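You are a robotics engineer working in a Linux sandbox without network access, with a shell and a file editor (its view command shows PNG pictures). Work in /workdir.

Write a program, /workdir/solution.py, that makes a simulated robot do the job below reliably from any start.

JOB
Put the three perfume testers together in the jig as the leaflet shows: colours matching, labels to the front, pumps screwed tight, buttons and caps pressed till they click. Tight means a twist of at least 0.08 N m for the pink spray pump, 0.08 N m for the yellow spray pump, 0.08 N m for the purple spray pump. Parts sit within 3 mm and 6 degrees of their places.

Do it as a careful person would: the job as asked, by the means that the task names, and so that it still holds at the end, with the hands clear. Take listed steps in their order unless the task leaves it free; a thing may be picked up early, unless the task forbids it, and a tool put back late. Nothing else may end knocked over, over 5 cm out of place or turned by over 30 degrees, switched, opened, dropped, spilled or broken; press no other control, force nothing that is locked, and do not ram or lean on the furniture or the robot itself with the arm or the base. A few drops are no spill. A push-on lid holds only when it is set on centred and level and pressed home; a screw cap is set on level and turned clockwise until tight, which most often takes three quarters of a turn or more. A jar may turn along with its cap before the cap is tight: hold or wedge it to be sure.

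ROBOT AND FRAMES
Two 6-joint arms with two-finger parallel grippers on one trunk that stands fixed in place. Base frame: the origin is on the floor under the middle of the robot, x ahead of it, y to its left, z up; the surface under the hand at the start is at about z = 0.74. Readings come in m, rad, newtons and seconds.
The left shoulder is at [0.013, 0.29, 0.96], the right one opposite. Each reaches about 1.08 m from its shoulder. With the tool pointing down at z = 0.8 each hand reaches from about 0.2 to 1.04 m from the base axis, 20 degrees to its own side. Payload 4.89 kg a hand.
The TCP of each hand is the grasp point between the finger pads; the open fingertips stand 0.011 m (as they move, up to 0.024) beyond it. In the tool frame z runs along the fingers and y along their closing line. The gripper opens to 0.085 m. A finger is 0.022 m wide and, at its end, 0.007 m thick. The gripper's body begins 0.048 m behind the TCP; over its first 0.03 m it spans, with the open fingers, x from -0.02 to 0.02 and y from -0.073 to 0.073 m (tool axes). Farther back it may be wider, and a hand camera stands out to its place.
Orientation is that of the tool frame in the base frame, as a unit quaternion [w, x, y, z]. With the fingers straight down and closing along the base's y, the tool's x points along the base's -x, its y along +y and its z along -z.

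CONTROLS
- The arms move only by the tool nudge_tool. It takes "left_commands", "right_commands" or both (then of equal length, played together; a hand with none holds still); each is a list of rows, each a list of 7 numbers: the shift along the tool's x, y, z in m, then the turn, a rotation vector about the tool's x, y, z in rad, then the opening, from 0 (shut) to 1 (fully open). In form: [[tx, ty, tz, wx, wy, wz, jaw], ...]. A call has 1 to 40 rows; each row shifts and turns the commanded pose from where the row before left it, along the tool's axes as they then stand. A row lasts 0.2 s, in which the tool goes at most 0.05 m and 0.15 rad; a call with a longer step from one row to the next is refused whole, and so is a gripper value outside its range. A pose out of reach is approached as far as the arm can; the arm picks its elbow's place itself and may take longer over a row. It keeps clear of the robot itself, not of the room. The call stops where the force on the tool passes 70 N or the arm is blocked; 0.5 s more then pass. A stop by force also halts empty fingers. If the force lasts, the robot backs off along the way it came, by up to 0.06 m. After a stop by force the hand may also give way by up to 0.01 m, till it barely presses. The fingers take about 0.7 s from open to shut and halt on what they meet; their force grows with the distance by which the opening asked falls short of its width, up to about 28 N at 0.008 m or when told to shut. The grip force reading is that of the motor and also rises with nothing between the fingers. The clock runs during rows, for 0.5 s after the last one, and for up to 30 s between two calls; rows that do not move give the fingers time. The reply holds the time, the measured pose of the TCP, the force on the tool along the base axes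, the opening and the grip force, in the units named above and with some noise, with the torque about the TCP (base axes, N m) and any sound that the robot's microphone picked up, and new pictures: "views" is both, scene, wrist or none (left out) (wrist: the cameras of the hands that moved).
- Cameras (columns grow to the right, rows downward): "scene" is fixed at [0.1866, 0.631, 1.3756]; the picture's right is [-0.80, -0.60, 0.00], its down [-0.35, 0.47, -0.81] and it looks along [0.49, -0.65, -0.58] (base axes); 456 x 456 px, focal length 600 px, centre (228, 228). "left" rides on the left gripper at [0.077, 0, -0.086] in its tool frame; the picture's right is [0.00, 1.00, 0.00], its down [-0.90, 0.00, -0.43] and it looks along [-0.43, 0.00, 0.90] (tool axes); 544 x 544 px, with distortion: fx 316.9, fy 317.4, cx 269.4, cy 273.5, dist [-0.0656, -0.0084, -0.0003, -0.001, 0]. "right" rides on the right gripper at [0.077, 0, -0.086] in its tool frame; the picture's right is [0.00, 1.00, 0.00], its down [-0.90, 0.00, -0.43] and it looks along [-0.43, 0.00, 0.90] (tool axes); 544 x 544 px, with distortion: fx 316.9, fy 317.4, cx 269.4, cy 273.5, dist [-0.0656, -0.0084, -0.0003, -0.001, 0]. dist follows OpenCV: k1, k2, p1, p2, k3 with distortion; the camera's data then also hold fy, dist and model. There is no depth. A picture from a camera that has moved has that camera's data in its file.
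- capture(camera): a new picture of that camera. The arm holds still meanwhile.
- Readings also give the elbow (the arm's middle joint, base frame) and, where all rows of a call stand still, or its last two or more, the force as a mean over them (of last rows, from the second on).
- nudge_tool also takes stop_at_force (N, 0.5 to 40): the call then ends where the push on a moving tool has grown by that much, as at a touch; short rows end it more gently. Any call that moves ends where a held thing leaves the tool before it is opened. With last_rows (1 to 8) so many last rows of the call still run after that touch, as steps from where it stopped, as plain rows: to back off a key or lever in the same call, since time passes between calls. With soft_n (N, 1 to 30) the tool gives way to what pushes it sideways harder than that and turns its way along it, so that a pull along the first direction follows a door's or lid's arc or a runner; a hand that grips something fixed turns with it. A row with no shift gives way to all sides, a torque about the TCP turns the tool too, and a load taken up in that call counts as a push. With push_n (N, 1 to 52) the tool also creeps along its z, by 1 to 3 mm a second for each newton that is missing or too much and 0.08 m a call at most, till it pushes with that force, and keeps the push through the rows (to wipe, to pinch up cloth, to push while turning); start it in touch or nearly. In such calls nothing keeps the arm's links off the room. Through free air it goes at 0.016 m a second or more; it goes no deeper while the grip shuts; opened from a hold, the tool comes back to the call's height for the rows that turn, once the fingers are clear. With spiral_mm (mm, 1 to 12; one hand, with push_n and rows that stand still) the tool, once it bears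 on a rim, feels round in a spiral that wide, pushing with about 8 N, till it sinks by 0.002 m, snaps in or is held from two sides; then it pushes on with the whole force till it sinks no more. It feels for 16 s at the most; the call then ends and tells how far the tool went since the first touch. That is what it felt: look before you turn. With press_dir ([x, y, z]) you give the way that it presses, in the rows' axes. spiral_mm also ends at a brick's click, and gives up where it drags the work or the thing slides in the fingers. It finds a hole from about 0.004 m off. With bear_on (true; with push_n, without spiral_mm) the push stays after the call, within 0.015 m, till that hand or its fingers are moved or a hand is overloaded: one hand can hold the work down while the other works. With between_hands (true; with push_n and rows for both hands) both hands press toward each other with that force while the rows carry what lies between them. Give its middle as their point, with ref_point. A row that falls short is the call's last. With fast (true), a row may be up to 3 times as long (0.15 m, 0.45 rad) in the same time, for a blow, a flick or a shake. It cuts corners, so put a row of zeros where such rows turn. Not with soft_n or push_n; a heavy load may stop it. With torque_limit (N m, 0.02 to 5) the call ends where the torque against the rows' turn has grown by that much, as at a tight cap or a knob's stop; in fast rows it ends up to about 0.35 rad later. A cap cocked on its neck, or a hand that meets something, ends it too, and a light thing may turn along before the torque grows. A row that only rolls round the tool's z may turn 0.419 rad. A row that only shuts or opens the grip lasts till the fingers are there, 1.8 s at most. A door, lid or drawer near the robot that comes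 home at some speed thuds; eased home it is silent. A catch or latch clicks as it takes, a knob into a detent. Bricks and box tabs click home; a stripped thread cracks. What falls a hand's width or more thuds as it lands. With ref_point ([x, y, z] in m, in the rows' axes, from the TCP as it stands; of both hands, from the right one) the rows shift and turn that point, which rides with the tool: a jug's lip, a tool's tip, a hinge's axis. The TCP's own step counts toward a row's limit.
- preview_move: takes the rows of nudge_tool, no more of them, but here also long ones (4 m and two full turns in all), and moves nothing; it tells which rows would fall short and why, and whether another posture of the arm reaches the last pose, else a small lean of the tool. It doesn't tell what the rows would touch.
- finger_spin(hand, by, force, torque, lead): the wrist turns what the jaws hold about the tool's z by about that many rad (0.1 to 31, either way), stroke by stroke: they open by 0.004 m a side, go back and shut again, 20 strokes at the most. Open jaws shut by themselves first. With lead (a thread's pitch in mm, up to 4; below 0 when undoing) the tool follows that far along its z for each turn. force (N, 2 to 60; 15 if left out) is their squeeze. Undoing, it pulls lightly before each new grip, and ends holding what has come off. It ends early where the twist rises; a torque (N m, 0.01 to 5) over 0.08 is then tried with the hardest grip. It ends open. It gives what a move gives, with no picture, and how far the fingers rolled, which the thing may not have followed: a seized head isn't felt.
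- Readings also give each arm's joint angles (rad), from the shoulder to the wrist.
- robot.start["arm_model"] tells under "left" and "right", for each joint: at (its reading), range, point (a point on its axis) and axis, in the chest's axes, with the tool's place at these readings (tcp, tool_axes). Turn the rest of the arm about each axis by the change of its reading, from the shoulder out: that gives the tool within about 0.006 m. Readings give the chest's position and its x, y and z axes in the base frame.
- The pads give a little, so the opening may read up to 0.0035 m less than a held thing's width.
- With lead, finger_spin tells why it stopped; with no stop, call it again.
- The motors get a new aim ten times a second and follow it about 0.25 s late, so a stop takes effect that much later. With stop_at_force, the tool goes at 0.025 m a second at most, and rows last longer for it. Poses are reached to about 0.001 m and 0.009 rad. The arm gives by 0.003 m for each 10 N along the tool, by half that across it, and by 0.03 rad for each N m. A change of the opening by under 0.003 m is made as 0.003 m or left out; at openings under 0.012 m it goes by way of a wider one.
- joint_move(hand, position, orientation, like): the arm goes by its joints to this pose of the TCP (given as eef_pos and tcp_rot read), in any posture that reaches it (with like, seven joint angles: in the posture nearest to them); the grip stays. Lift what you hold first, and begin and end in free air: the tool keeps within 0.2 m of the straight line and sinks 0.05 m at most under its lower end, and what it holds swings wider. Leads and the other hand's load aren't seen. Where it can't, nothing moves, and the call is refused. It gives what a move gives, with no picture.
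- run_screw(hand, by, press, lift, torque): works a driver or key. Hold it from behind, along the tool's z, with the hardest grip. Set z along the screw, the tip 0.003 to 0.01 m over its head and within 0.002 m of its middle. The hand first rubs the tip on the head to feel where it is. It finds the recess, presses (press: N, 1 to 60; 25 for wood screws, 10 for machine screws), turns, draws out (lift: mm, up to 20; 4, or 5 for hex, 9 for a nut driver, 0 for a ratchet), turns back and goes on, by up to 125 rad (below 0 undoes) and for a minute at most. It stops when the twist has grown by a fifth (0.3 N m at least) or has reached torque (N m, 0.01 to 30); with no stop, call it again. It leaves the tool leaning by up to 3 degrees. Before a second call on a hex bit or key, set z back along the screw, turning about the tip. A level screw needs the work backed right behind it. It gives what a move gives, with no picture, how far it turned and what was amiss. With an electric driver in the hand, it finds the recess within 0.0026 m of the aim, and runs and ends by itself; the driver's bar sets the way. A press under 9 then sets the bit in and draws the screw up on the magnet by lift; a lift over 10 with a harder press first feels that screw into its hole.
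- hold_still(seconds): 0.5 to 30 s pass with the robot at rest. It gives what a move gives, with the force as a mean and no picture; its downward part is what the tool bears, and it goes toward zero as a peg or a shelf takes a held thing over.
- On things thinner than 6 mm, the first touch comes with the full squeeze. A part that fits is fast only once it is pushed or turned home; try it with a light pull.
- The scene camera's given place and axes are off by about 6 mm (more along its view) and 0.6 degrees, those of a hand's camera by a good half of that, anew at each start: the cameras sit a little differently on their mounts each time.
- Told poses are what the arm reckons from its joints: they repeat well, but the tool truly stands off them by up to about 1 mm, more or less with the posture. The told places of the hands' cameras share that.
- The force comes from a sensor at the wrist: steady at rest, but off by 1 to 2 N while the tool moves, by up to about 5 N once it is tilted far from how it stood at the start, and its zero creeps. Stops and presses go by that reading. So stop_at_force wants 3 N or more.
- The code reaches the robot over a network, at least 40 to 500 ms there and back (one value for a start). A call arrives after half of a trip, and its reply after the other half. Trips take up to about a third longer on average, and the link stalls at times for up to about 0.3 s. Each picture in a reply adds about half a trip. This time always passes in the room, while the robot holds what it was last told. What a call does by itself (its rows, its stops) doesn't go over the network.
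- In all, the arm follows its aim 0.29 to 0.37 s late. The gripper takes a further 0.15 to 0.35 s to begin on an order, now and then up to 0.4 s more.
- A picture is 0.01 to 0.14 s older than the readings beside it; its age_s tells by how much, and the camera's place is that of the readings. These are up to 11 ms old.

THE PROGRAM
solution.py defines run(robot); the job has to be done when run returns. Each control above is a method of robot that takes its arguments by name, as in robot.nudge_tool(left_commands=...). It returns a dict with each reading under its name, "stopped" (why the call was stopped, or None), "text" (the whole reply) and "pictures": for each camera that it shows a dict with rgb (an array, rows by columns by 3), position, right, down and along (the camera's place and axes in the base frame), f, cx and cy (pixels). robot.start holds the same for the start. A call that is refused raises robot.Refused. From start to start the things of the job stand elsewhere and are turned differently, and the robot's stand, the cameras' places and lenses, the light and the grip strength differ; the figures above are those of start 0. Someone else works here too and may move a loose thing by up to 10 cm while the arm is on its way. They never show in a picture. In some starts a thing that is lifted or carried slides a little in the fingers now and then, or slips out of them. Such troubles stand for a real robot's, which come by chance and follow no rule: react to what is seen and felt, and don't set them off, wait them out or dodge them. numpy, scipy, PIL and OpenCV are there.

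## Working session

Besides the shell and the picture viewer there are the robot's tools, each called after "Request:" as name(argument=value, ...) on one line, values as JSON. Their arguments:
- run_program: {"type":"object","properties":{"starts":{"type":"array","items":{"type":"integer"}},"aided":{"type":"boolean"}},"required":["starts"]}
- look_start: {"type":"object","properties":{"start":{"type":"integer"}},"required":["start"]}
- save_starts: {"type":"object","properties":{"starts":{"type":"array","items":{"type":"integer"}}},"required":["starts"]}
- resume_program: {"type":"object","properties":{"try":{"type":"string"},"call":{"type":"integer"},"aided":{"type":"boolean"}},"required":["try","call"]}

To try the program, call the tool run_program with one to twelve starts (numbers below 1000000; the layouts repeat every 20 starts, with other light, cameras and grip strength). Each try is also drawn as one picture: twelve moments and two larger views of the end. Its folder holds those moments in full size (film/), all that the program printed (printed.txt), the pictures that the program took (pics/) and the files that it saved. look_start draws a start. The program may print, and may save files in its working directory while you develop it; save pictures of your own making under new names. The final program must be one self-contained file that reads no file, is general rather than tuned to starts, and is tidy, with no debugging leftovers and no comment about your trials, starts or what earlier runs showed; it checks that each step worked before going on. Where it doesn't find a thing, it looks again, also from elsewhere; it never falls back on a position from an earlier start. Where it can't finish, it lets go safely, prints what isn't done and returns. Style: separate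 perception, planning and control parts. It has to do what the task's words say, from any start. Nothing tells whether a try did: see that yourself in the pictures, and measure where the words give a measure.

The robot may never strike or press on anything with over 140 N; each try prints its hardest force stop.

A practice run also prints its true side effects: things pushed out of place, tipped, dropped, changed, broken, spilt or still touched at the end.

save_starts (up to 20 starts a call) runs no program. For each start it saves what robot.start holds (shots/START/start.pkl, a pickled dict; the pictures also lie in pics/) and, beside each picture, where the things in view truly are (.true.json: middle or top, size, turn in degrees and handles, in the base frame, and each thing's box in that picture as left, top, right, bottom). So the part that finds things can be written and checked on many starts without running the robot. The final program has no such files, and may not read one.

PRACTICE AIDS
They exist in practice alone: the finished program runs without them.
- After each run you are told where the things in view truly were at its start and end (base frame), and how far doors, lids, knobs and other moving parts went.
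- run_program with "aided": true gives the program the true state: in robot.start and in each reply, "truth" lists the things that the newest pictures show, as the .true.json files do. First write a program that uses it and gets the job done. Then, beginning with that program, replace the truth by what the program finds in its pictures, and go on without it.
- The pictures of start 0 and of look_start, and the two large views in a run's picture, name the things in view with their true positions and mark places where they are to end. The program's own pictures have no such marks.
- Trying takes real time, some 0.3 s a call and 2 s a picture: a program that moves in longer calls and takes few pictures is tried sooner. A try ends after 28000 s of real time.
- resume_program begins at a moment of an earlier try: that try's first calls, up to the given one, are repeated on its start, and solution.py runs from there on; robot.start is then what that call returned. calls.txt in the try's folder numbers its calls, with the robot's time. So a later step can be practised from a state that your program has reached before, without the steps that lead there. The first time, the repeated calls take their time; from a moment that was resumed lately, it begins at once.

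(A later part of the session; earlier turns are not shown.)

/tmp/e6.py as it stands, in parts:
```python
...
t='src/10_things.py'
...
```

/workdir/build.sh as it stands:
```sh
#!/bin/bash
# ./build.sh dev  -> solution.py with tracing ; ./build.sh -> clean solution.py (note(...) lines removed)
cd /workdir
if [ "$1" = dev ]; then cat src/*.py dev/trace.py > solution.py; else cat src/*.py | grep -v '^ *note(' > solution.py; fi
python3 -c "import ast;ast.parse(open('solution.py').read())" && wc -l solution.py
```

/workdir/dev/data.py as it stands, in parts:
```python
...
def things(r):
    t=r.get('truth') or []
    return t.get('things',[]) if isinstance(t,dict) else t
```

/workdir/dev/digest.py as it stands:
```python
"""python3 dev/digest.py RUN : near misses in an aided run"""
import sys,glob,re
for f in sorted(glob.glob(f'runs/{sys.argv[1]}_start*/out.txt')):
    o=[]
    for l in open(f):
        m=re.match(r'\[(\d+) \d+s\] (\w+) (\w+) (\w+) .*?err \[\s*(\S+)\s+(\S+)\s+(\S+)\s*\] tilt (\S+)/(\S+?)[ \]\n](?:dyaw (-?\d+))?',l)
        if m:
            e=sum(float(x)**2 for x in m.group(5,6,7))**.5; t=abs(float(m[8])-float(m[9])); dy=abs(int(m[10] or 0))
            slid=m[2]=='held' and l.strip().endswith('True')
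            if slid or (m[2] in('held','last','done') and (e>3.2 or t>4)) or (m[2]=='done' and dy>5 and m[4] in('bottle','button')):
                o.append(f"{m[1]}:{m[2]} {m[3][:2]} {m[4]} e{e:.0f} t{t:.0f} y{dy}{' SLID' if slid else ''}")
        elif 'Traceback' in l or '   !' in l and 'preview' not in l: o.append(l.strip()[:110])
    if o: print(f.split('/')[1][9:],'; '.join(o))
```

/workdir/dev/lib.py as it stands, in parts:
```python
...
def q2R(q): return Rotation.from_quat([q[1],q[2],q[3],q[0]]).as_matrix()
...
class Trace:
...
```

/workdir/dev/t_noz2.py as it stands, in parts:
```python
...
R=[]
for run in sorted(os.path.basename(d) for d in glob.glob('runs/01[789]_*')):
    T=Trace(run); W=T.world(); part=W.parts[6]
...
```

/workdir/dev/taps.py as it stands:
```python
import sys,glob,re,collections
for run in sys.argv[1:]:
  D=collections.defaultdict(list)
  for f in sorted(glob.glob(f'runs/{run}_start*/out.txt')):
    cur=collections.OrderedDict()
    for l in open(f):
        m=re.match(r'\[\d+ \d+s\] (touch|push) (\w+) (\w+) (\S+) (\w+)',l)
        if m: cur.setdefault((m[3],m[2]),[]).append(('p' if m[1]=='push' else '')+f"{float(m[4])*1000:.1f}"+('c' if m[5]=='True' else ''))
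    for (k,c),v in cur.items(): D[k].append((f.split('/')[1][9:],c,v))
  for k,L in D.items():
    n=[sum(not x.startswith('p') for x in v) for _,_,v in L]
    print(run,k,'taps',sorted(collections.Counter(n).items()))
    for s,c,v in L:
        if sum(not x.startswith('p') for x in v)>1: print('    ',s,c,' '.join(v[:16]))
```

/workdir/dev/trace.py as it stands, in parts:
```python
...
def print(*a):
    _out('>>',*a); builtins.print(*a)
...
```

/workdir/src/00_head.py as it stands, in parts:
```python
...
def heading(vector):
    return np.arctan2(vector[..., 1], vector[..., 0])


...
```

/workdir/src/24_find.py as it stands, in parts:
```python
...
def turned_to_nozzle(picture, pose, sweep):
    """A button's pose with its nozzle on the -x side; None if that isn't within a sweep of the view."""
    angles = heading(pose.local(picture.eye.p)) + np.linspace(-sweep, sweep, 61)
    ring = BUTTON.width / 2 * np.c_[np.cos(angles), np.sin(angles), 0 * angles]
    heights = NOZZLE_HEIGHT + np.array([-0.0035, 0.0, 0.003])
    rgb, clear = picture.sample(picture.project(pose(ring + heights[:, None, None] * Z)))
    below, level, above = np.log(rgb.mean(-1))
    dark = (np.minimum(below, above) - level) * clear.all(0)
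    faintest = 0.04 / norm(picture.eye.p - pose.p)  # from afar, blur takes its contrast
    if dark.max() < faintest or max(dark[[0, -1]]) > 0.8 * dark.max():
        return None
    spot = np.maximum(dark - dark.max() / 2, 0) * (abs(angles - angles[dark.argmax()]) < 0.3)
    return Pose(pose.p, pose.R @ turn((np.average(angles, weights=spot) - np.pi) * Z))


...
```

Request:
run_program(starts=[144,112,113,114,115,116,117,118,119,120,121,122], aided=true)

```text
start 144: the program ran to its end; ended at 927 s after 479 calls; force stops 0; side effects: none; picture: runs/022_start144/film.png
truly, at the start (base frame, m): rose tester bottle middle [0.664, 0.174, 0.777], turned 41.0 degrees; mimosa tester bottle middle [0.914, -0.034, 0.777], turned -24.0 degrees; violet tester bottle middle [0.654, -0.054, 0.777], turned 67.0 degrees; pink spray pump middle [0.871, -0.274, 0.79], turned -85.0 degrees; spray button middle [0.645, -0.133, 0.747], turned -94.0 degrees; pink tester cap middle [0.779, 0.253, 0.76], turned -90.0 degrees; yellow spray pump middle [0.876, -0.331, 0.79], turned -85.0 degrees; spray button middle [0.73, -0.22, 0.747], turned -118.0 degrees; yellow tester cap middle [0.63, 0.313, 0.76], turned -111.0 degrees; purple spray pump middle [0.866, -0.216, 0.79], turned -85.0 degrees; spray button middle [0.746, -0.325, 0.747], turned -102.0 degrees; purple tester cap middle [0.854, 0.226, 0.76], turned -120.0 degrees; pump block middle [0.871, -0.274, 0.771], turned -85.0 degrees
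truly, at the end (base frame, m): rose tester bottle middle [0.75, 0.07, 0.785], turned -89.0 degrees; mimosa tester bottle middle [0.75, 0.0, 0.785], turned -89.0 degrees; violet tester bottle middle [0.75, -0.069, 0.785], turned -90.0 degrees; pink tester cap middle [0.75, 0.07, 0.829], turned -105.0 degrees; yellow tester cap middle [0.75, 0.0, 0.83], turned -124.0 degrees; purple tester cap middle [0.75, -0.069, 0.83], turned -150.0 degrees
bottle of the purple tester: stopped in row 14 (right hand): the held thing left the tool; the commanded pose is now the measured one
  it slipped from the fingers
pump of the purple tester: stopped in row 7 (right hand): the held thing left the tool; the commanded pose is now the measured one
  it slipped from the fingers
All three testers are together.

start 112: the program ran to its end; ended at 880 s after 506 calls; force stops 0; side effects: none; picture: runs/022_start112/film.png
truly, at the start (base frame, m): rose tester bottle middle [0.675, 0.472, 0.777], turned 159.0 degrees; mimosa tester bottle middle [0.709, 0.13, 0.777], turned -166.0 degrees; violet tester bottle middle [0.676, 0.226, 0.777], turned 96.0 degrees; pink spray pump middle [0.7, -0.23, 0.79], turned -110.0 degrees; spray button middle [0.479, -0.105, 0.747], turned -87.0 degrees; pink tester cap middle [0.554, 0.299, 0.756], turned -3.0 degrees; yellow spray pump middle [0.68, -0.284, 0.79], turned -110.0 degrees; spray button middle [0.537, -0.152, 0.747], turned -78.0 degrees; yellow tester cap middle [0.641, 0.356, 0.756], turned 87.0 degrees; purple spray pump middle [0.719, -0.175, 0.79], turned -110.0 degrees; spray button middle [0.57, -0.309, 0.747], turned -97.0 degrees; purple tester cap middle [0.526, 0.138, 0.756], turned 98.0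 degrees; pump block middle [0.7, -0.23, 0.771], turned -110.0 degrees
truly, at the end (base frame, m): rose tester bottle middle [0.6, 0.07, 0.785], turned -89.0 degrees; mimosa tester bottle middle [0.6, 0.0, 0.785], turned -90.0 degrees; violet tester bottle middle [0.6, -0.07, 0.785], turned -90.0 degrees; pink tester cap middle [0.6, 0.07, 0.83], turned 178.0 degrees; yellow tester cap middle [0.6, 0.0, 0.83], turned -81.0 degrees; purple tester cap middle [0.6, -0.07, 0.83], turned 165.0 degrees; pump block middle [0.7, -0.23, 0.771], turned -110.0 degrees
cap of the pink tester: there is no free way for the right arm
cap of the yellow tester: stopped in row 6 (left hand): the held thing left the tool; the commanded pose is now the measured one
  it slipped from the fingers
All three testers are together.

start 113: the program ran to its end; ended at 903 s after 458 calls; force stops 0; side effects: none; picture: runs/022_start113/film.png
truly, at the start (base frame, m): rose tester bottle middle [0.716, 0.242, 0.777], turned 77.0 degrees; mimosa tester bottle middle [0.781, 0.076, 0.777], turned 101.0 degrees; violet tester bottle middle [0.817, 0.18, 0.777], turned 122.0 degrees; pink spray pump middle [0.773, -0.19, 0.79], turned -105.0 degrees; spray button middle [0.555, -0.056, 0.747], turned -105.0 degrees; pink tester cap middle [0.545, 0.357, 0.756], turned 2.0 degrees; yellow spray pump middle [0.758, -0.246, 0.79], turned -105.0 degrees; spray button middle [0.563, -0.091, 0.747], turned -78.0 degrees; yellow tester cap middle [0.73, 0.346, 0.76], turned -90.0 degrees; purple spray pump middle [0.788, -0.134, 0.79], turned -105.0 degrees; spray button middle [0.634, -0.15, 0.747], turned -58.0 degrees; purple tester cap middle [0.52, 0.147,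 0.756], turned -42.0 degrees; pump block middle [0.773, -0.19, 0.771], turned -105.0 degrees
truly, at the end (base frame, m): rose tester bottle middle [0.65, 0.17, 0.785], turned -90.0 degrees; mimosa tester bottle middle [0.65, 0.1, 0.785], turned -89.0 degrees; violet tester bottle middle [0.65, 0.03, 0.785], turned -89.0 degrees; pink tester cap middle [0.65, 0.17, 0.83], turned 154.0 degrees; yellow tester cap middle [0.65, 0.1, 0.83], turned -105.0 degrees; purple tester cap middle [0.65, 0.03, 0.83], turned 179.0 degrees
bottle of the pink tester: it is not where it was
All three testers are together.

start 114: the program ran to its end; ended at 755 s after 411 calls; force stops 0; side effects: none; picture: runs/022_start114/film.png
truly, at the start (base frame, m): rose tester bottle middle [0.481, 0.162, 0.777], turned 32.0 degrees; mimosa tester bottle middle [0.619, 0.499, 0.777], turned 66.0 degrees; violet tester bottle middle [0.848, 0.391, 0.777], turned 144.0 degrees; pink spray pump middle [0.699, -0.152, 0.79], turned -90.0 degrees; spray button middle [0.516, -0.165, 0.747], turned 91.0 degrees; pink tester cap middle [0.658, 0.216, 0.756], turned -88.0 degrees; yellow spray pump middle [0.699, -0.21, 0.79], turned -90.0 degrees; spray button middle [0.503, -0.123, 0.747], turned -59.0 degrees; yellow tester cap middle [0.555, 0.407, 0.756], turned 74.0 degrees; purple spray pump middle [0.699, -0.094, 0.79], turned -90.0 degrees; spray button middle [0.503, -0.225, 0.747], turned -101.0 degrees; purple tester cap middle [0.53, 0.271, 0.76], turned -123.0 degrees; pump block middle [0.699, -0.152, 0.771], turned -90.0 degrees; leaflet middle [0.889, -0.065, 0.873], turned -92.0 degrees
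truly, at the end (base frame, m): rose tester bottle middle [0.6, 0.12, 0.785], turned -89.0 degrees; mimosa tester bottle middle [0.6, 0.05, 0.785], turned -89.0 degrees; violet tester bottle middle [0.6, -0.02, 0.785], turned -89.0 degrees; pink tester cap middle [0.6, 0.12, 0.83], turned 165.0 degrees; yellow tester cap middle [0.6, 0.05, 0.83], turned 180.0 degrees; purple tester cap middle [0.6, -0.02, 0.83], turned -153.0 degrees
All three testers are together.

start 115: the program ran to its end; ended at 989 s after 453 calls; force stops 0; side effects: none; picture: runs/022_start115/film.png
truly, at the start (base frame, m): rose tester bottle middle [0.679, 0.246, 0.777], turned -118.0 degrees; mimosa tester bottle middle [0.498, 0.139, 0.777], turned 56.0 degrees; violet tester bottle middle [0.472, 0.397, 0.777], turned -32.0 degrees; pink spray pump middle [0.703, -0.042, 0.79], turned -97.0 degrees; spray button middle [0.527, -0.146, 0.747], turned -52.0 degrees; pink tester cap middle [0.474, 0.273, 0.76], turned -71.0 degrees; yellow spray pump middle [0.695, -0.099, 0.79], turned -97.0 degrees; spray button middle [0.577, -0.141, 0.747], turned -78.0 degrees; yellow tester cap middle [0.587, 0.506, 0.756], turned 26.0 degrees; purple spray pump middle [0.711, 0.016, 0.79], turned -97.0 degrees; spray button middle [0.595, -0.096, 0.747], turned 42.0 degrees; purple tester cap middle [0.685, 0.324, 0.76], turned -86.0 degrees; pump block middle [0.703, -0.042, 0.771], turned -97.0 degrees; leaflet middle [0.905, -0.003, 0.873], turned -92.0 degrees
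truly, at the end (base frame, m): rose tester bottle middle [0.6, 0.17, 0.785], turned -90.0 degrees; mimosa tester bottle middle [0.6, 0.1, 0.785], turned -90.0 degrees; violet tester bottle middle [0.6, 0.03, 0.785], turned -90.0 degrees; pink tester cap middle [0.6, 0.17, 0.83], turned -89.0 degrees; yellow tester cap middle [0.6, 0.1, 0.829], turned -166.0 degrees; purple tester cap middle [0.6, 0.03, 0.829], turned -116.0 degrees
bottle of the pink tester: it is not where it was
All three testers are together.

start 116: the program ran to its end; ended at 749 s after 444 calls; force stops 0; side effects: none; picture: runs/022_start116/film.png
truly, at the start (base frame, m): rose tester bottle middle [0.827, 0.307, 0.777], turned 65.0 degrees; mimosa tester bottle middle [0.791, 0.129, 0.777], turned -95.0 degrees; violet tester bottle middle [0.707, 0.384, 0.777], turned -159.0 degrees; pink spray pump middle [0.747, -0.167, 0.79], turned -85.0 degrees; spray button middle [0.698, -0.034, 0.747], turned -8.0 degrees; pink tester cap middle [0.619, 0.353, 0.76], turned -88.0 degrees; yellow spray pump middle [0.752, -0.225, 0.79], turned -85.0 degrees; spray button middle [0.747, -0.016, 0.747], turned -84.0 degrees; yellow tester cap middle [0.516, 0.474, 0.756], turned 9.0 degrees; purple spray pump middle [0.742, -0.109, 0.79], turned -85.0 degrees; spray button middle [0.621, -0.221, 0.747], turned -68.0 degrees; purple tester cap middle [0.727, 0.293, 0.756], turned -34.0 degrees; pump block middle [0.747, -0.167, 0.771], turned -85.0 degrees
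truly, at the end (base frame, m): rose tester bottle middle [0.65, 0.17, 0.785], turned -89.0 degrees; mimosa tester bottle middle [0.65, 0.1, 0.785], turned -89.0 degrees; violet tester bottle middle [0.65, 0.03, 0.785], turned -89.0 degrees; pink tester cap middle [0.65, 0.17, 0.83], turned -102.0 degrees; yellow tester cap middle [0.65, 0.1, 0.83], turned -170.0 degrees; purple tester cap middle [0.65, 0.03, 0.83], turned -179.0 degrees
All three testers are together.

start 117: the program ran to its end; ended at 802 s after 439 calls; force stops 0; side effects: none; picture: runs/022_start117/film.png
truly, at the start (base frame, m): rose tester bottle middle [0.487, 0.212, 0.777], turned 148.0 degrees; mimosa tester bottle middle [0.742, 0.371, 0.777], turned -62.0 degrees; violet tester bottle middle [0.729, 0.115, 0.777], turned -104.0 degrees; pink spray pump middle [0.7, -0.134, 0.79], turned -120.0 degrees; spray button middle [0.455, -0.089, 0.747], turned -110.0 degrees; pink tester cap middle [0.662, 0.267, 0.76], turned -60.0 degrees; yellow spray pump middle [0.671, -0.184, 0.79], turned -120.0 degrees; spray button middle [0.568, -0.127, 0.747], turned 101.0 degrees; yellow tester cap middle [0.665, 0.381, 0.756], turned 64.0 degrees; purple spray pump middle [0.729, -0.083, 0.79], turned -120.0 degrees; spray button middle [0.502, -0.221, 0.747], turned -116.0 degrees; purple tester cap middle [0.604, 0.286, 0.76], turned -99.0 degrees; pump block middle [0.7, -0.134, 0.771], turned -120.0 degrees
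truly, at the end (base frame, m): rose tester bottle middle [0.6, 0.12, 0.785], turned -90.0 degrees; mimosa tester bottle middle [0.6, 0.05, 0.785], turned -91.0 degrees; violet tester bottle middle [0.6, -0.02, 0.785], turned -90.0 degrees; pink tester cap middle [0.6, 0.12, 0.83], turned -75.0 degrees; yellow tester cap middle [0.6, 0.05, 0.83], turned 180.0 degrees; purple tester cap middle [0.6, -0.02, 0.83], turned -129.0 degrees
bottle of the yellow tester: it is not where it was
All three testers are together.

start 118: the program ran to its end; ended at 690 s after 392 calls; force stops 0; side effects: none; picture: runs/022_start118/film.png
truly, at the start (base frame, m): rose tester bottle middle [0.667, 0.365, 0.777], turned 100.0 degrees; mimosa tester bottle middle [0.702, 0.059, 0.777], turned 176.0 degrees; violet tester bottle middle [0.713, 0.179, 0.777], turned 30.0 degrees; pink spray pump middle [0.681, -0.298, 0.79], turned -83.0 degrees; spray button middle [0.677, -0.145, 0.747], turned -55.0 degrees; pink tester cap middle [0.503, 0.142, 0.76], turned -72.0 degrees; yellow spray pump middle [0.688, -0.356, 0.79], turned -83.0 degrees; spray button middle [0.576, -0.263, 0.747], turned -69.0 degrees; yellow tester cap middle [0.458, 0.222, 0.76], turned -115.0 degrees; purple spray pump middle [0.674, -0.241, 0.79], turned -83.0 degrees; spray button middle [0.496, -0.299, 0.747], turned -96.0 degrees; purple tester cap middle [0.468, 0.082, 0.76], turned -97.0 degrees; pump block middle [0.681, -0.298, 0.771], turned -83.0 degrees; leaflet middle [0.89, -0.003, 0.873], turned -90.0 degrees
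truly, at the end (base frame, m): rose tester bottle middle [0.6, 0.07, 0.785], turned -89.0 degrees; mimosa tester bottle middle [0.6, 0.0, 0.785], turned -90.0 degrees; violet tester bottle middle [0.6, -0.07, 0.785], turned -89.0 degrees; pink tester cap middle [0.6, 0.07, 0.83], turned -87.0 degrees; yellow tester cap middle [0.6, 0.0, 0.83], turned -134.0 degrees; purple tester cap middle [0.6, -0.07, 0.83], turned -97.0 degrees; pump block middle [0.681, -0.298, 0.771], turned -83.0 degrees
bottle of the pink tester: it is not where it was
All three testers are together.

start 119: the program ran to its end; ended at 860 s after 460 calls; force stops 0; side effects: none; picture: runs/022_start119/film.png
truly, at the start (base frame, m): rose tester bottle middle [0.417, 0.319, 0.777], turned 111.0 degrees; mimosa tester bottle middle [0.691, -0.103, 0.777], turned 173.0 degrees; violet tester bottle middle [0.78, 0.362, 0.777], turned -72.0 degrees; pink spray pump middle [0.71, -0.259, 0.79], turned -78.0 degrees; spray button middle [0.524, -0.094, 0.747], turned 84.0 degrees; pink tester cap middle [0.673, 0.292, 0.76], turned -119.0 degrees; yellow spray pump middle [0.722, -0.316, 0.79], turned -78.0 degrees; spray button middle [0.56, -0.145, 0.747], turned -109.0 degrees; yellow tester cap middle [0.487, 0.333, 0.756], turned -47.0 degrees; purple spray pump middle [0.698, -0.202, 0.79], turned -78.0 degrees; spray button middle [0.496, -0.249, 0.747], turned -45.0 degrees; purple tester cap middle [0.484, 0.19, 0.76], turned -95.0 degrees; pump block middle [0.71, -0.259, 0.771], turned -78.0 degrees; leaflet middle [0.883, 0.088, 0.873], turned -102.0 degrees
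truly, at the end (base frame, m): rose tester bottle middle [0.6, 0.07, 0.785], turned -90.0 degrees; mimosa tester bottle middle [0.6, 0.0, 0.785], turned -89.0 degrees; violet tester bottle middle [0.6, -0.07, 0.785], turned -89.0 degrees; pink tester cap middle [0.6, 0.07, 0.83], turned -134.0 degrees; yellow tester cap middle [0.6, 0.0, 0.83], turned 168.0 degrees; purple tester cap middle [0.6, -0.07, 0.83], turned -110.0 degrees; pump block middle [0.71, -0.259, 0.771], turned -78.0 degrees
button of the purple tester: it is not where it was
All three testers are together.

start 120: the program ran to its end; ended at 742 s after 423 calls; force stops 0; side effects: none; picture: runs/022_start120/film.png
truly, at the start (base frame, m): rose tester bottle middle [0.569, 0.193, 0.777], turned -105.0 degrees; mimosa tester bottle middle [0.794, 0.074, 0.777], turned -87.0 degrees; violet tester bottle middle [0.736, 0.217, 0.777], turned -156.0 degrees; pink spray pump middle [0.789, -0.273, 0.79], turned -81.0 degrees; spray button middle [0.538, -0.098, 0.747], turned -96.0 degrees; pink tester cap middle [0.573, 0.303, 0.76], turned -112.0 degrees; yellow spray pump middle [0.798, -0.33, 0.79], turned -81.0 degrees; spray button middle [0.674, -0.193, 0.747], turned -133.0 degrees; yellow tester cap middle [0.658, 0.367, 0.756], turned -44.0 degrees; purple spray pump middle [0.781, -0.216, 0.79], turned -81.0 degrees; spray button middle [0.513, -0.271, 0.747], turned -86.0 degrees; purple tester cap middle [0.643, 0.222, 0.756], turned -71.0 degrees; pump block middle [0.789, -0.273, 0.771], turned -81.0 degrees
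truly, at the end (base frame, m): rose tester bottle middle [0.65, 0.07, 0.785], turned -90.0 degrees; mimosa tester bottle middle [0.65, 0.0, 0.785], turned -89.0 degrees; violet tester bottle middle [0.65, -0.07, 0.785], turned -90.0 degrees; pink tester cap middle [0.65, 0.07, 0.83], turned -127.0 degrees; yellow tester cap middle [0.65, 0.0, 0.83], turned -180.0 degrees; purple tester cap middle [0.65, -0.07, 0.83], turned 179.0 degrees
bottle of the pink tester: it is not where it was
All three testers are together.

start 121: the program ran to its end; ended at 827 s after 443 calls; force stops 0; side effects: none; picture: runs/022_start121/film.png
truly, at the start (base frame, m): rose tester bottle middle [0.772, 0.191, 0.777], turned -173.0 degrees; mimosa tester bottle middle [0.688, 0.429, 0.777], turned 136.0 degrees; violet tester bottle middle [0.747, 0.359, 0.777], turned -13.0 degrees; pink spray pump middle [0.786, -0.311, 0.79], turned -80.0 degrees; spray button middle [0.576, -0.152, 0.747], turned -160.0 degrees; pink tester cap middle [0.637, 0.232, 0.76], turned -87.0 degrees; yellow spray pump middle [0.797, -0.368, 0.79], turned -80.0 degrees; spray button middle [0.59, -0.328, 0.747], turned -99.0 degrees; yellow tester cap middle [0.7, 0.271, 0.756], turned -111.0 degrees; purple spray pump middle [0.776, -0.254, 0.79], turned -80.0 degrees; spray button middle [0.663, -0.288, 0.747], turned -156.0 degrees; purple tester cap middle [0.812, 0.012, 0.756], turned 2.0 degrees; pump block middle [0.786, -0.311, 0.771], turned -80.0 degrees
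truly, at the end (base frame, m): rose tester bottle middle [0.7, 0.02, 0.785], turned -90.0 degrees; mimosa tester bottle middle [0.7, -0.05, 0.785], turned -90.0 degrees; violet tester bottle middle [0.7, -0.12, 0.785], turned -90.0 degrees; pink spray pump middle [0.7, 0.02, 0.797], turned -31.0 degrees; pink tester cap middle [0.7, 0.02, 0.83], turned -103.0 degrees; yellow tester cap middle [0.7, -0.05, 0.83], turned 179.0 degrees; purple tester cap middle [0.7, -0.12, 0.83], turned 169.0 degrees
All three testers are together.

start 122: the program ran to its end; ended at 717 s after 429 calls; force stops 0; side effects: none; picture: runs/022_start122/film.png
truly, at the start (base frame, m): rose tester bottle middle [0.921, 0.251, 0.777], turned -60.0 degrees; mimosa tester bottle middle [0.755, 0.185, 0.777], turned 18.0 degrees; violet tester bottle middle [0.731, 0.015, 0.777], turned 111.0 degrees; pink spray pump middle [0.795, -0.275, 0.79], turned -85.0 degrees; spray button middle [0.611, -0.161, 0.747], turned 176.0 degrees; pink tester cap middle [0.563, 0.288, 0.76], turned -78.0 degrees; yellow spray pump middle [0.8, -0.332, 0.79], turned -85.0 degrees; spray button middle [0.731, -0.158, 0.747], turned 20.0 degrees; yellow tester cap middle [0.719, 0.367, 0.76], turned -73.0 degrees; purple spray pump middle [0.79, -0.217, 0.79], turned -85.0 degrees; spray button middle [0.724, -0.284, 0.747], turned -77.0 degrees; purple tester cap middle [0.671, 0.164, 0.76], turned -82.0 degrees; pump block middle [0.795, -0.275, 0.771], turned -85.0 degrees
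truly, at the end (base frame, m): rose tester bottle middle [0.65, 0.07, 0.785], turned -90.0 degrees; mimosa tester bottle middle [0.65, 0.0, 0.785], turned -90.0 degrees; violet tester bottle middle [0.65, -0.07, 0.785], turned -90.0 degrees; pink tester cap middle [0.65, 0.07, 0.83], turned -90.0 degrees; yellow tester cap middle [0.65, 0.0, 0.83], turned -104.0 degrees; purple tester cap middle [0.65, -0.07, 0.83], turned -127.0 degrees
bottle of the purple tester: it is not where it was
All three testers are together.
```

```bash
cd /workdir; sed -i "s/and 'preview' not in l:/and 'preview' not in l and 'rose to the torque' not in l:/" dev/digest.py; python3 dev/digest.py 022 | cut -c1-500; python3 dev/taps.py 022 | grep taps; sed -n '/grasp pink cap/,/grasp yellow cap/p' runs/022_start112/out.txt | cut -c1-170 | head -30
```

```text
112 143:held pu bottle e1 t0 y0 SLID; [392 696s]    ! nudge_tool stopped in row 6 (left hand): the held thing left the tool; the commanded pose is n
117 322:done ye button e0 t0 y155
121 284:held ye button e1 t0 y2 SLID
144 [144 230s]    ! nudge_tool stopped in row 14 (right hand): the held thing left the tool; the commanded pose is; [290 594s]    ! nudge_tool stopped in row 7 (right hand): the held thing left the tool; the commanded pose is ; 398:done pu button e0 t0 y12; 436:held ye cap e1 t0 y0 SLID
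022 bottle taps [(1, 35), (3, 1)]
022 pump taps [(1, 36)]
022 button taps [(1, 35), (3, 1)]
022 cap taps [(1, 30), (2, 1), (3, 3), (4, 1), (6, 1)]
[312 569s] grasp pink cap right [0.5379 0.2995 0.7665 3.0773 0.97  ] 0.053 True
[314 577s] >> cap of the pink tester: there is no free way for the right arm
[314 577s] grasp pink cap left [ 0.5505  0.2987  0.7674 -0.0643  0.    ] 0.053 False
[319 583s] hover pink cap err [1.3 0.1 0.5] tilt 90/90 dyaw 180
[321 584s] hover pink cap err [ 1.6 -0.   0.5] tilt 90/90 dyaw 180
[325 590s] last pink cap err [1.2 0.1 0.5] tilt 90/90 dyaw 180
[327 591s] shut pink cap [[-24.9  -0.   11.2] 89.8 err [ 1.2 -0.  -0.5] tilt 90/90 dyaw 89]
[329 593s] held pink cap [[-24.9  -0.   11.2] 89.8 err [1.1 0.1 0.1] tilt 90/90 dyaw 107] False
[332 600s] held pink cap [[-24.9  -0.   11.2] 89.8 err [-0.4 -0.4 -0.7] tilt 90/90 dyaw 89] False
[346 624s] refound pink cap err [ 0.2 -0.3 -0.5] tilt 90/90 dyaw -90
[352 636s] relief pink cap [np.float64(0.16206839680671692), np.float64(1.1436459350585935)]
[352 636s] grasp pink cap left [ 0.5493  0.3397  0.7685 -0.5209  0.79  ] 0.053 True
[355 644s] hover pink cap err [ 0.1  0.  -0.5] tilt 90/90 dyaw 90
[357 646s] hover pink cap err [ 0.   0.  -0.5] tilt 90/90 dyaw 90
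[361 650s] last pink cap err [ 0.2 -0.1 -0.5] tilt 90/90 dyaw 90
[363 652s] shut pink cap [[16.2 -0.1 33.4] -44.7 err [-0.6 -0.1 -0.5] tilt 90/90 dyaw 90]
[365 654s] held pink cap [[16.2 -0.1 33.4] -44.7 err [ 0.3 -0.2 -0.7] tilt 90/90 dyaw 90] False
[368 659s] held pink cap [[16.2 -0.3 33.4] -44.7 err [-0.2 -0.9 -0.9] tilt 0/1] False
[368 659s] sight pink cap [-0.0001 -0.0003  0.    ]
[370 662s] touch pink cap 0.0141 False
[371 664s] push pink cap -0.0001 True
[374 668s] done pink cap err [-0.2 -0.1 -0.5] tilt 0/0
[380 679s] relief yellow cap [np.float64(0.12679750680923457), np.float64(0.9495473432540893)]
[380 679s] grasp yellow cap left [ 0.6418  0.3409  0.7685 -1.6141  0.79  ] 0.053 True
```

```bash
cd /workdir; grep "yellow button" runs/022_start117/out.txt | cut -c1-150; echo; grep "purple button" runs/022_start144/out.txt | cut -c1-150; sed -i 's/019_\*/022_*/' dev/t_noz3.py; python3 dev/t_noz3.py
```

```text
[289 588s] nozzle yellow button 3.1416 None
[292 592s] nozzle yellow button 1.5708 None
[295 600s] nozzle yellow button -1.5708 None
[298 604s] nozzle yellow button 0.0 None
[298 604s] grasp yellow button right [ 0.5681 -0.1263  0.7665  0.2618  0.    ] 0.035 True
[301 612s] hover yellow button err [-0.5  0.4  0. ] tilt 0/0 dyaw 168
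[303 613s] hover yellow button err [-0.5  0.1  0. ] tilt 0/0 dyaw 168
[307 619s] last yellow button err [-0.5  0.1  0. ] tilt 0/0 dyaw 168
[309 621s] shut yellow button [[ 0.6 -0.1 25.4] -0.3 err [-0.5 -0.2  0.4] tilt 0/1 dyaw 168]
[311 623s] held yellow button [[ 0.6 -0.1 25.4] -0.3 err [-0.7  0.1  0.5] tilt 1/1 dyaw 168] False
[314 626s] held yellow button [[ 0.6  0.  25.4] -0.3 err [-0.7 -0.5  0.9] tilt 0/1 dyaw 168] False
[314 626s] sight yellow button [-0.0001 -0.0001  0.    ]
[319 633s] touch yellow button 0.0003 True
[322 637s] done yellow button err [-0.2 -0.   0. ] tilt 0/0 dyaw 155

[375 774s] nozzle purple button 3.1416 err [-0.1 -0.9  0. ] tilt 0/0 dyaw -1
[375 774s] grasp purple button right [ 0.6449 -0.1339  0.7665 -0.      0.    ] 0.035 True
[378 778s] hover purple button err [ 0.2 -0.8  0. ] tilt 0/0 dyaw -1
[380 780s] hover purple button err [ 0.2 -0.8  0. ] tilt 0/0 dyaw -1
[384 786s] last purple button err [ 0.1 -0.9  0. ] tilt 0/0 dyaw -1
[386 788s] shut purple button [[-0.1 -0.2 26.4] -0.0 err [ 0.1 -0.4 -0.4] tilt 0/0 dyaw -0]
[388 790s] held purple button [[-0.1 -0.2 26.4] -0.0 err [ 0.2 -0.5 -0.4] tilt 0/0 dyaw 0] False
[391 794s] held purple button [[-0.1 -0.1 26.4] 0.0 err [ 0.7  0.1 -0.4] tilt 0/0 dyaw 1] False
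[391 794s] sight purple button [0.0004 0.0001 0.    ]
[395 800s] touch purple button -0.0002 True
[398 804s] done purple button err [0.4 0.1 0. ] tilt 0/0 dyaw 12
022_start117 298 off 11 dist 0.284 moved 0.7 seen True (np.float32(0.13), array([-0.13, -0.09], dtype=float32), np.float64(11.0))
```

```bash
cd /workdir; sed -i 's/faintest = 0.04 \//faintest = 0.032 \//' src/24_find.py; python3 - <<'EOF'
exec(open('dev/lib.py').read())
T=Trace('022_start144')
for n in range(389,399):
    e=T.log[n]; r=e['reply']
    q=r.get('right_tcp_rot'); 
    print(n,e['call'],r.get('right_eef_pos'),q and round(np.degrees(heading(-q2R(q)[:,0])),1),r.get('right_wrist_force'),r.get('right_finger_gap'),r.get('heard'),[(t['name'][:8],t['yaw']) for t in things(r) if ('button' in t['name'] or 'purple spray' in t['name']) and abs(t['centre'][1]+.07)<.01 and t['centre'][2]>.79])
EOF
sed -n '/grasp purple pump/,/nozzle/p' runs/022_start144/out.txt | grep -v "^\[.*   !" | tail -14 | cut -c1-150;  sed -i 's/01\[789\]_\*/01[9]_*/' dev/t_noz2.py; python3 dev/t_noz2.py | grep -v steep
```

```text
389 preview_move None None None None None [('purple s', -84.0)]
390 nudge_tool [0.7494, -0.0697, 0.9159] 4.9 [-0.5, -0.6, -0.2] 0.0149 None [('spray bu', -90.0), ('purple s', -84.0)]
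391 capture None None None None None [('spray bu', -90.0), ('purple s', -84.0)]
392 nudge_tool [0.7498, -0.0693, 0.8665] 4.4 [-0.1, -0.3, 0.0] 0.0145 None [('spray bu', -102.0), ('purple s', -84.0)]
393 nudge_tool [0.7499, -0.0694, 0.8663] 4.4 [-0.1, -0.3, 0.3] 0.0145 None [('spray bu', -102.0), ('purple s', -84.0)]
394 nudge_tool [0.7505, -0.0701, 0.8664] 4.4 [0.0, 0.2, -0.2] 0.0145 None [('spray bu', -102.0), ('purple s', -84.0)]
395 nudge_tool [0.7507, -0.0701, 0.8552] 4.5 [-0.2, -0.2, -1.2] 0.0145 snap [('spray bu', -102.0), ('purple s', -84.0)]
396 nudge_tool [0.7508, -0.07, 0.8562] 4.5 [-0.1, 0.2, 0.1] 0.0267 None [('spray bu', -102.0), ('purple s', -84.0)]
397 nudge_tool [0.7506, -0.0692, 0.9159] 4.4 [0.6, 0.2, -0.2] 0.0267 None [('spray bu', -102.0), ('purple s', -84.0)]
398 capture None None None None None [('spray bu', -102.0), ('purple s', -84.0)]
[290 594s] >>   it slipped from the fingers
[299 609s] refound purple pump err [ 1.  -0.4  0. ] tilt 0/0
[299 609s] grasp purple pump right [ 0.867  -0.2164  0.8285  0.5236  0.    ] 0.045 True
[302 614s] hover purple pump err [ 0.6 -0.8  0. ] tilt 0/0
[304 616s] hover purple pump err [ 0.8 -0.6  0. ] tilt 0/0
[308 622s] last purple pump err [ 0.4 -0.9  0. ] tilt 0/0
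[310 624s] shut purple pump [[ 0.5 -0.2 26.3] -0.1 err [-0.4 -0.2 -0.3] tilt 0/0]
[312 627s] held purple pump [[ 0.5 -0.2 26.3] -0.1 err [-0.3 -0.7 -0.3] tilt 0/0] False
[315 630s] held purple pump [[ 0.5 -0.3 26.3] -0.1 err [ 0.1 -0.4  0.1] tilt 0/0] False
[315 630s] sight purple pump [0.0003 0.0001 0.    ]
[317 636s] touch purple pump 0.0038 False
[320 700s] spin purple pump 12.514 True
[322 702s] done purple pump err [ 0.4  0.1 -0. ] tilt 0/0
[325 706s] nozzle pink button 3.1416 err [ 1.  -0.7  0. ] tilt 0/0 dyaw -2
('0.12', 'slant') 0: 50/51 e [3.  3.8 5.3] | 30: 3/3 e [0.1 1.  2.7] | 50: 0/4 e [0. 0. 0.] | 75: 0/10 e [0. 0. 0.]
('0.18', 'slant') 0: 7/7 e [0.8 2.3 2.5] | 50: 0/2 e [0. 0.] | 75: 0/9 e [0. 0. 0.]
('0.24', 'slant') 0: 27/27 e [2.3 2.3 2.5] | 30: 10/10 e [4.1 4.5 5. ] | 50: 2/8 e [0.  2.6 4.1] | 75: 0/56 e [0. 0. 0.]
('0.30', 'slant') 0: 26/28 e [2.7 3.3 3.7] | 30: 18/20 e [2.8 3.  7.3] | 50: 8/22 e [2.1 3.  3.1] | 75: 0/86 e [0. 0. 0.]
('0.36', 'slant') 0: 2/2 e [0.3 2.3] | 30: 2/2 e [0.4 4.6] | 50: 0/6 e [0. 0. 0.] | 75: 0/31 e [0. 0. 0.]
('held', 'slant') 0: 54/54 e [3.  4.8 5.6] | 30: 0/2 e [0. 0.] | 50: 1/3 e [ 0.   0.  94.3] | 75: 0/2 e [0. 0.]
```

```bash
cd /workdir; ./build.sh dev
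```

```text
1883 solution.py
```

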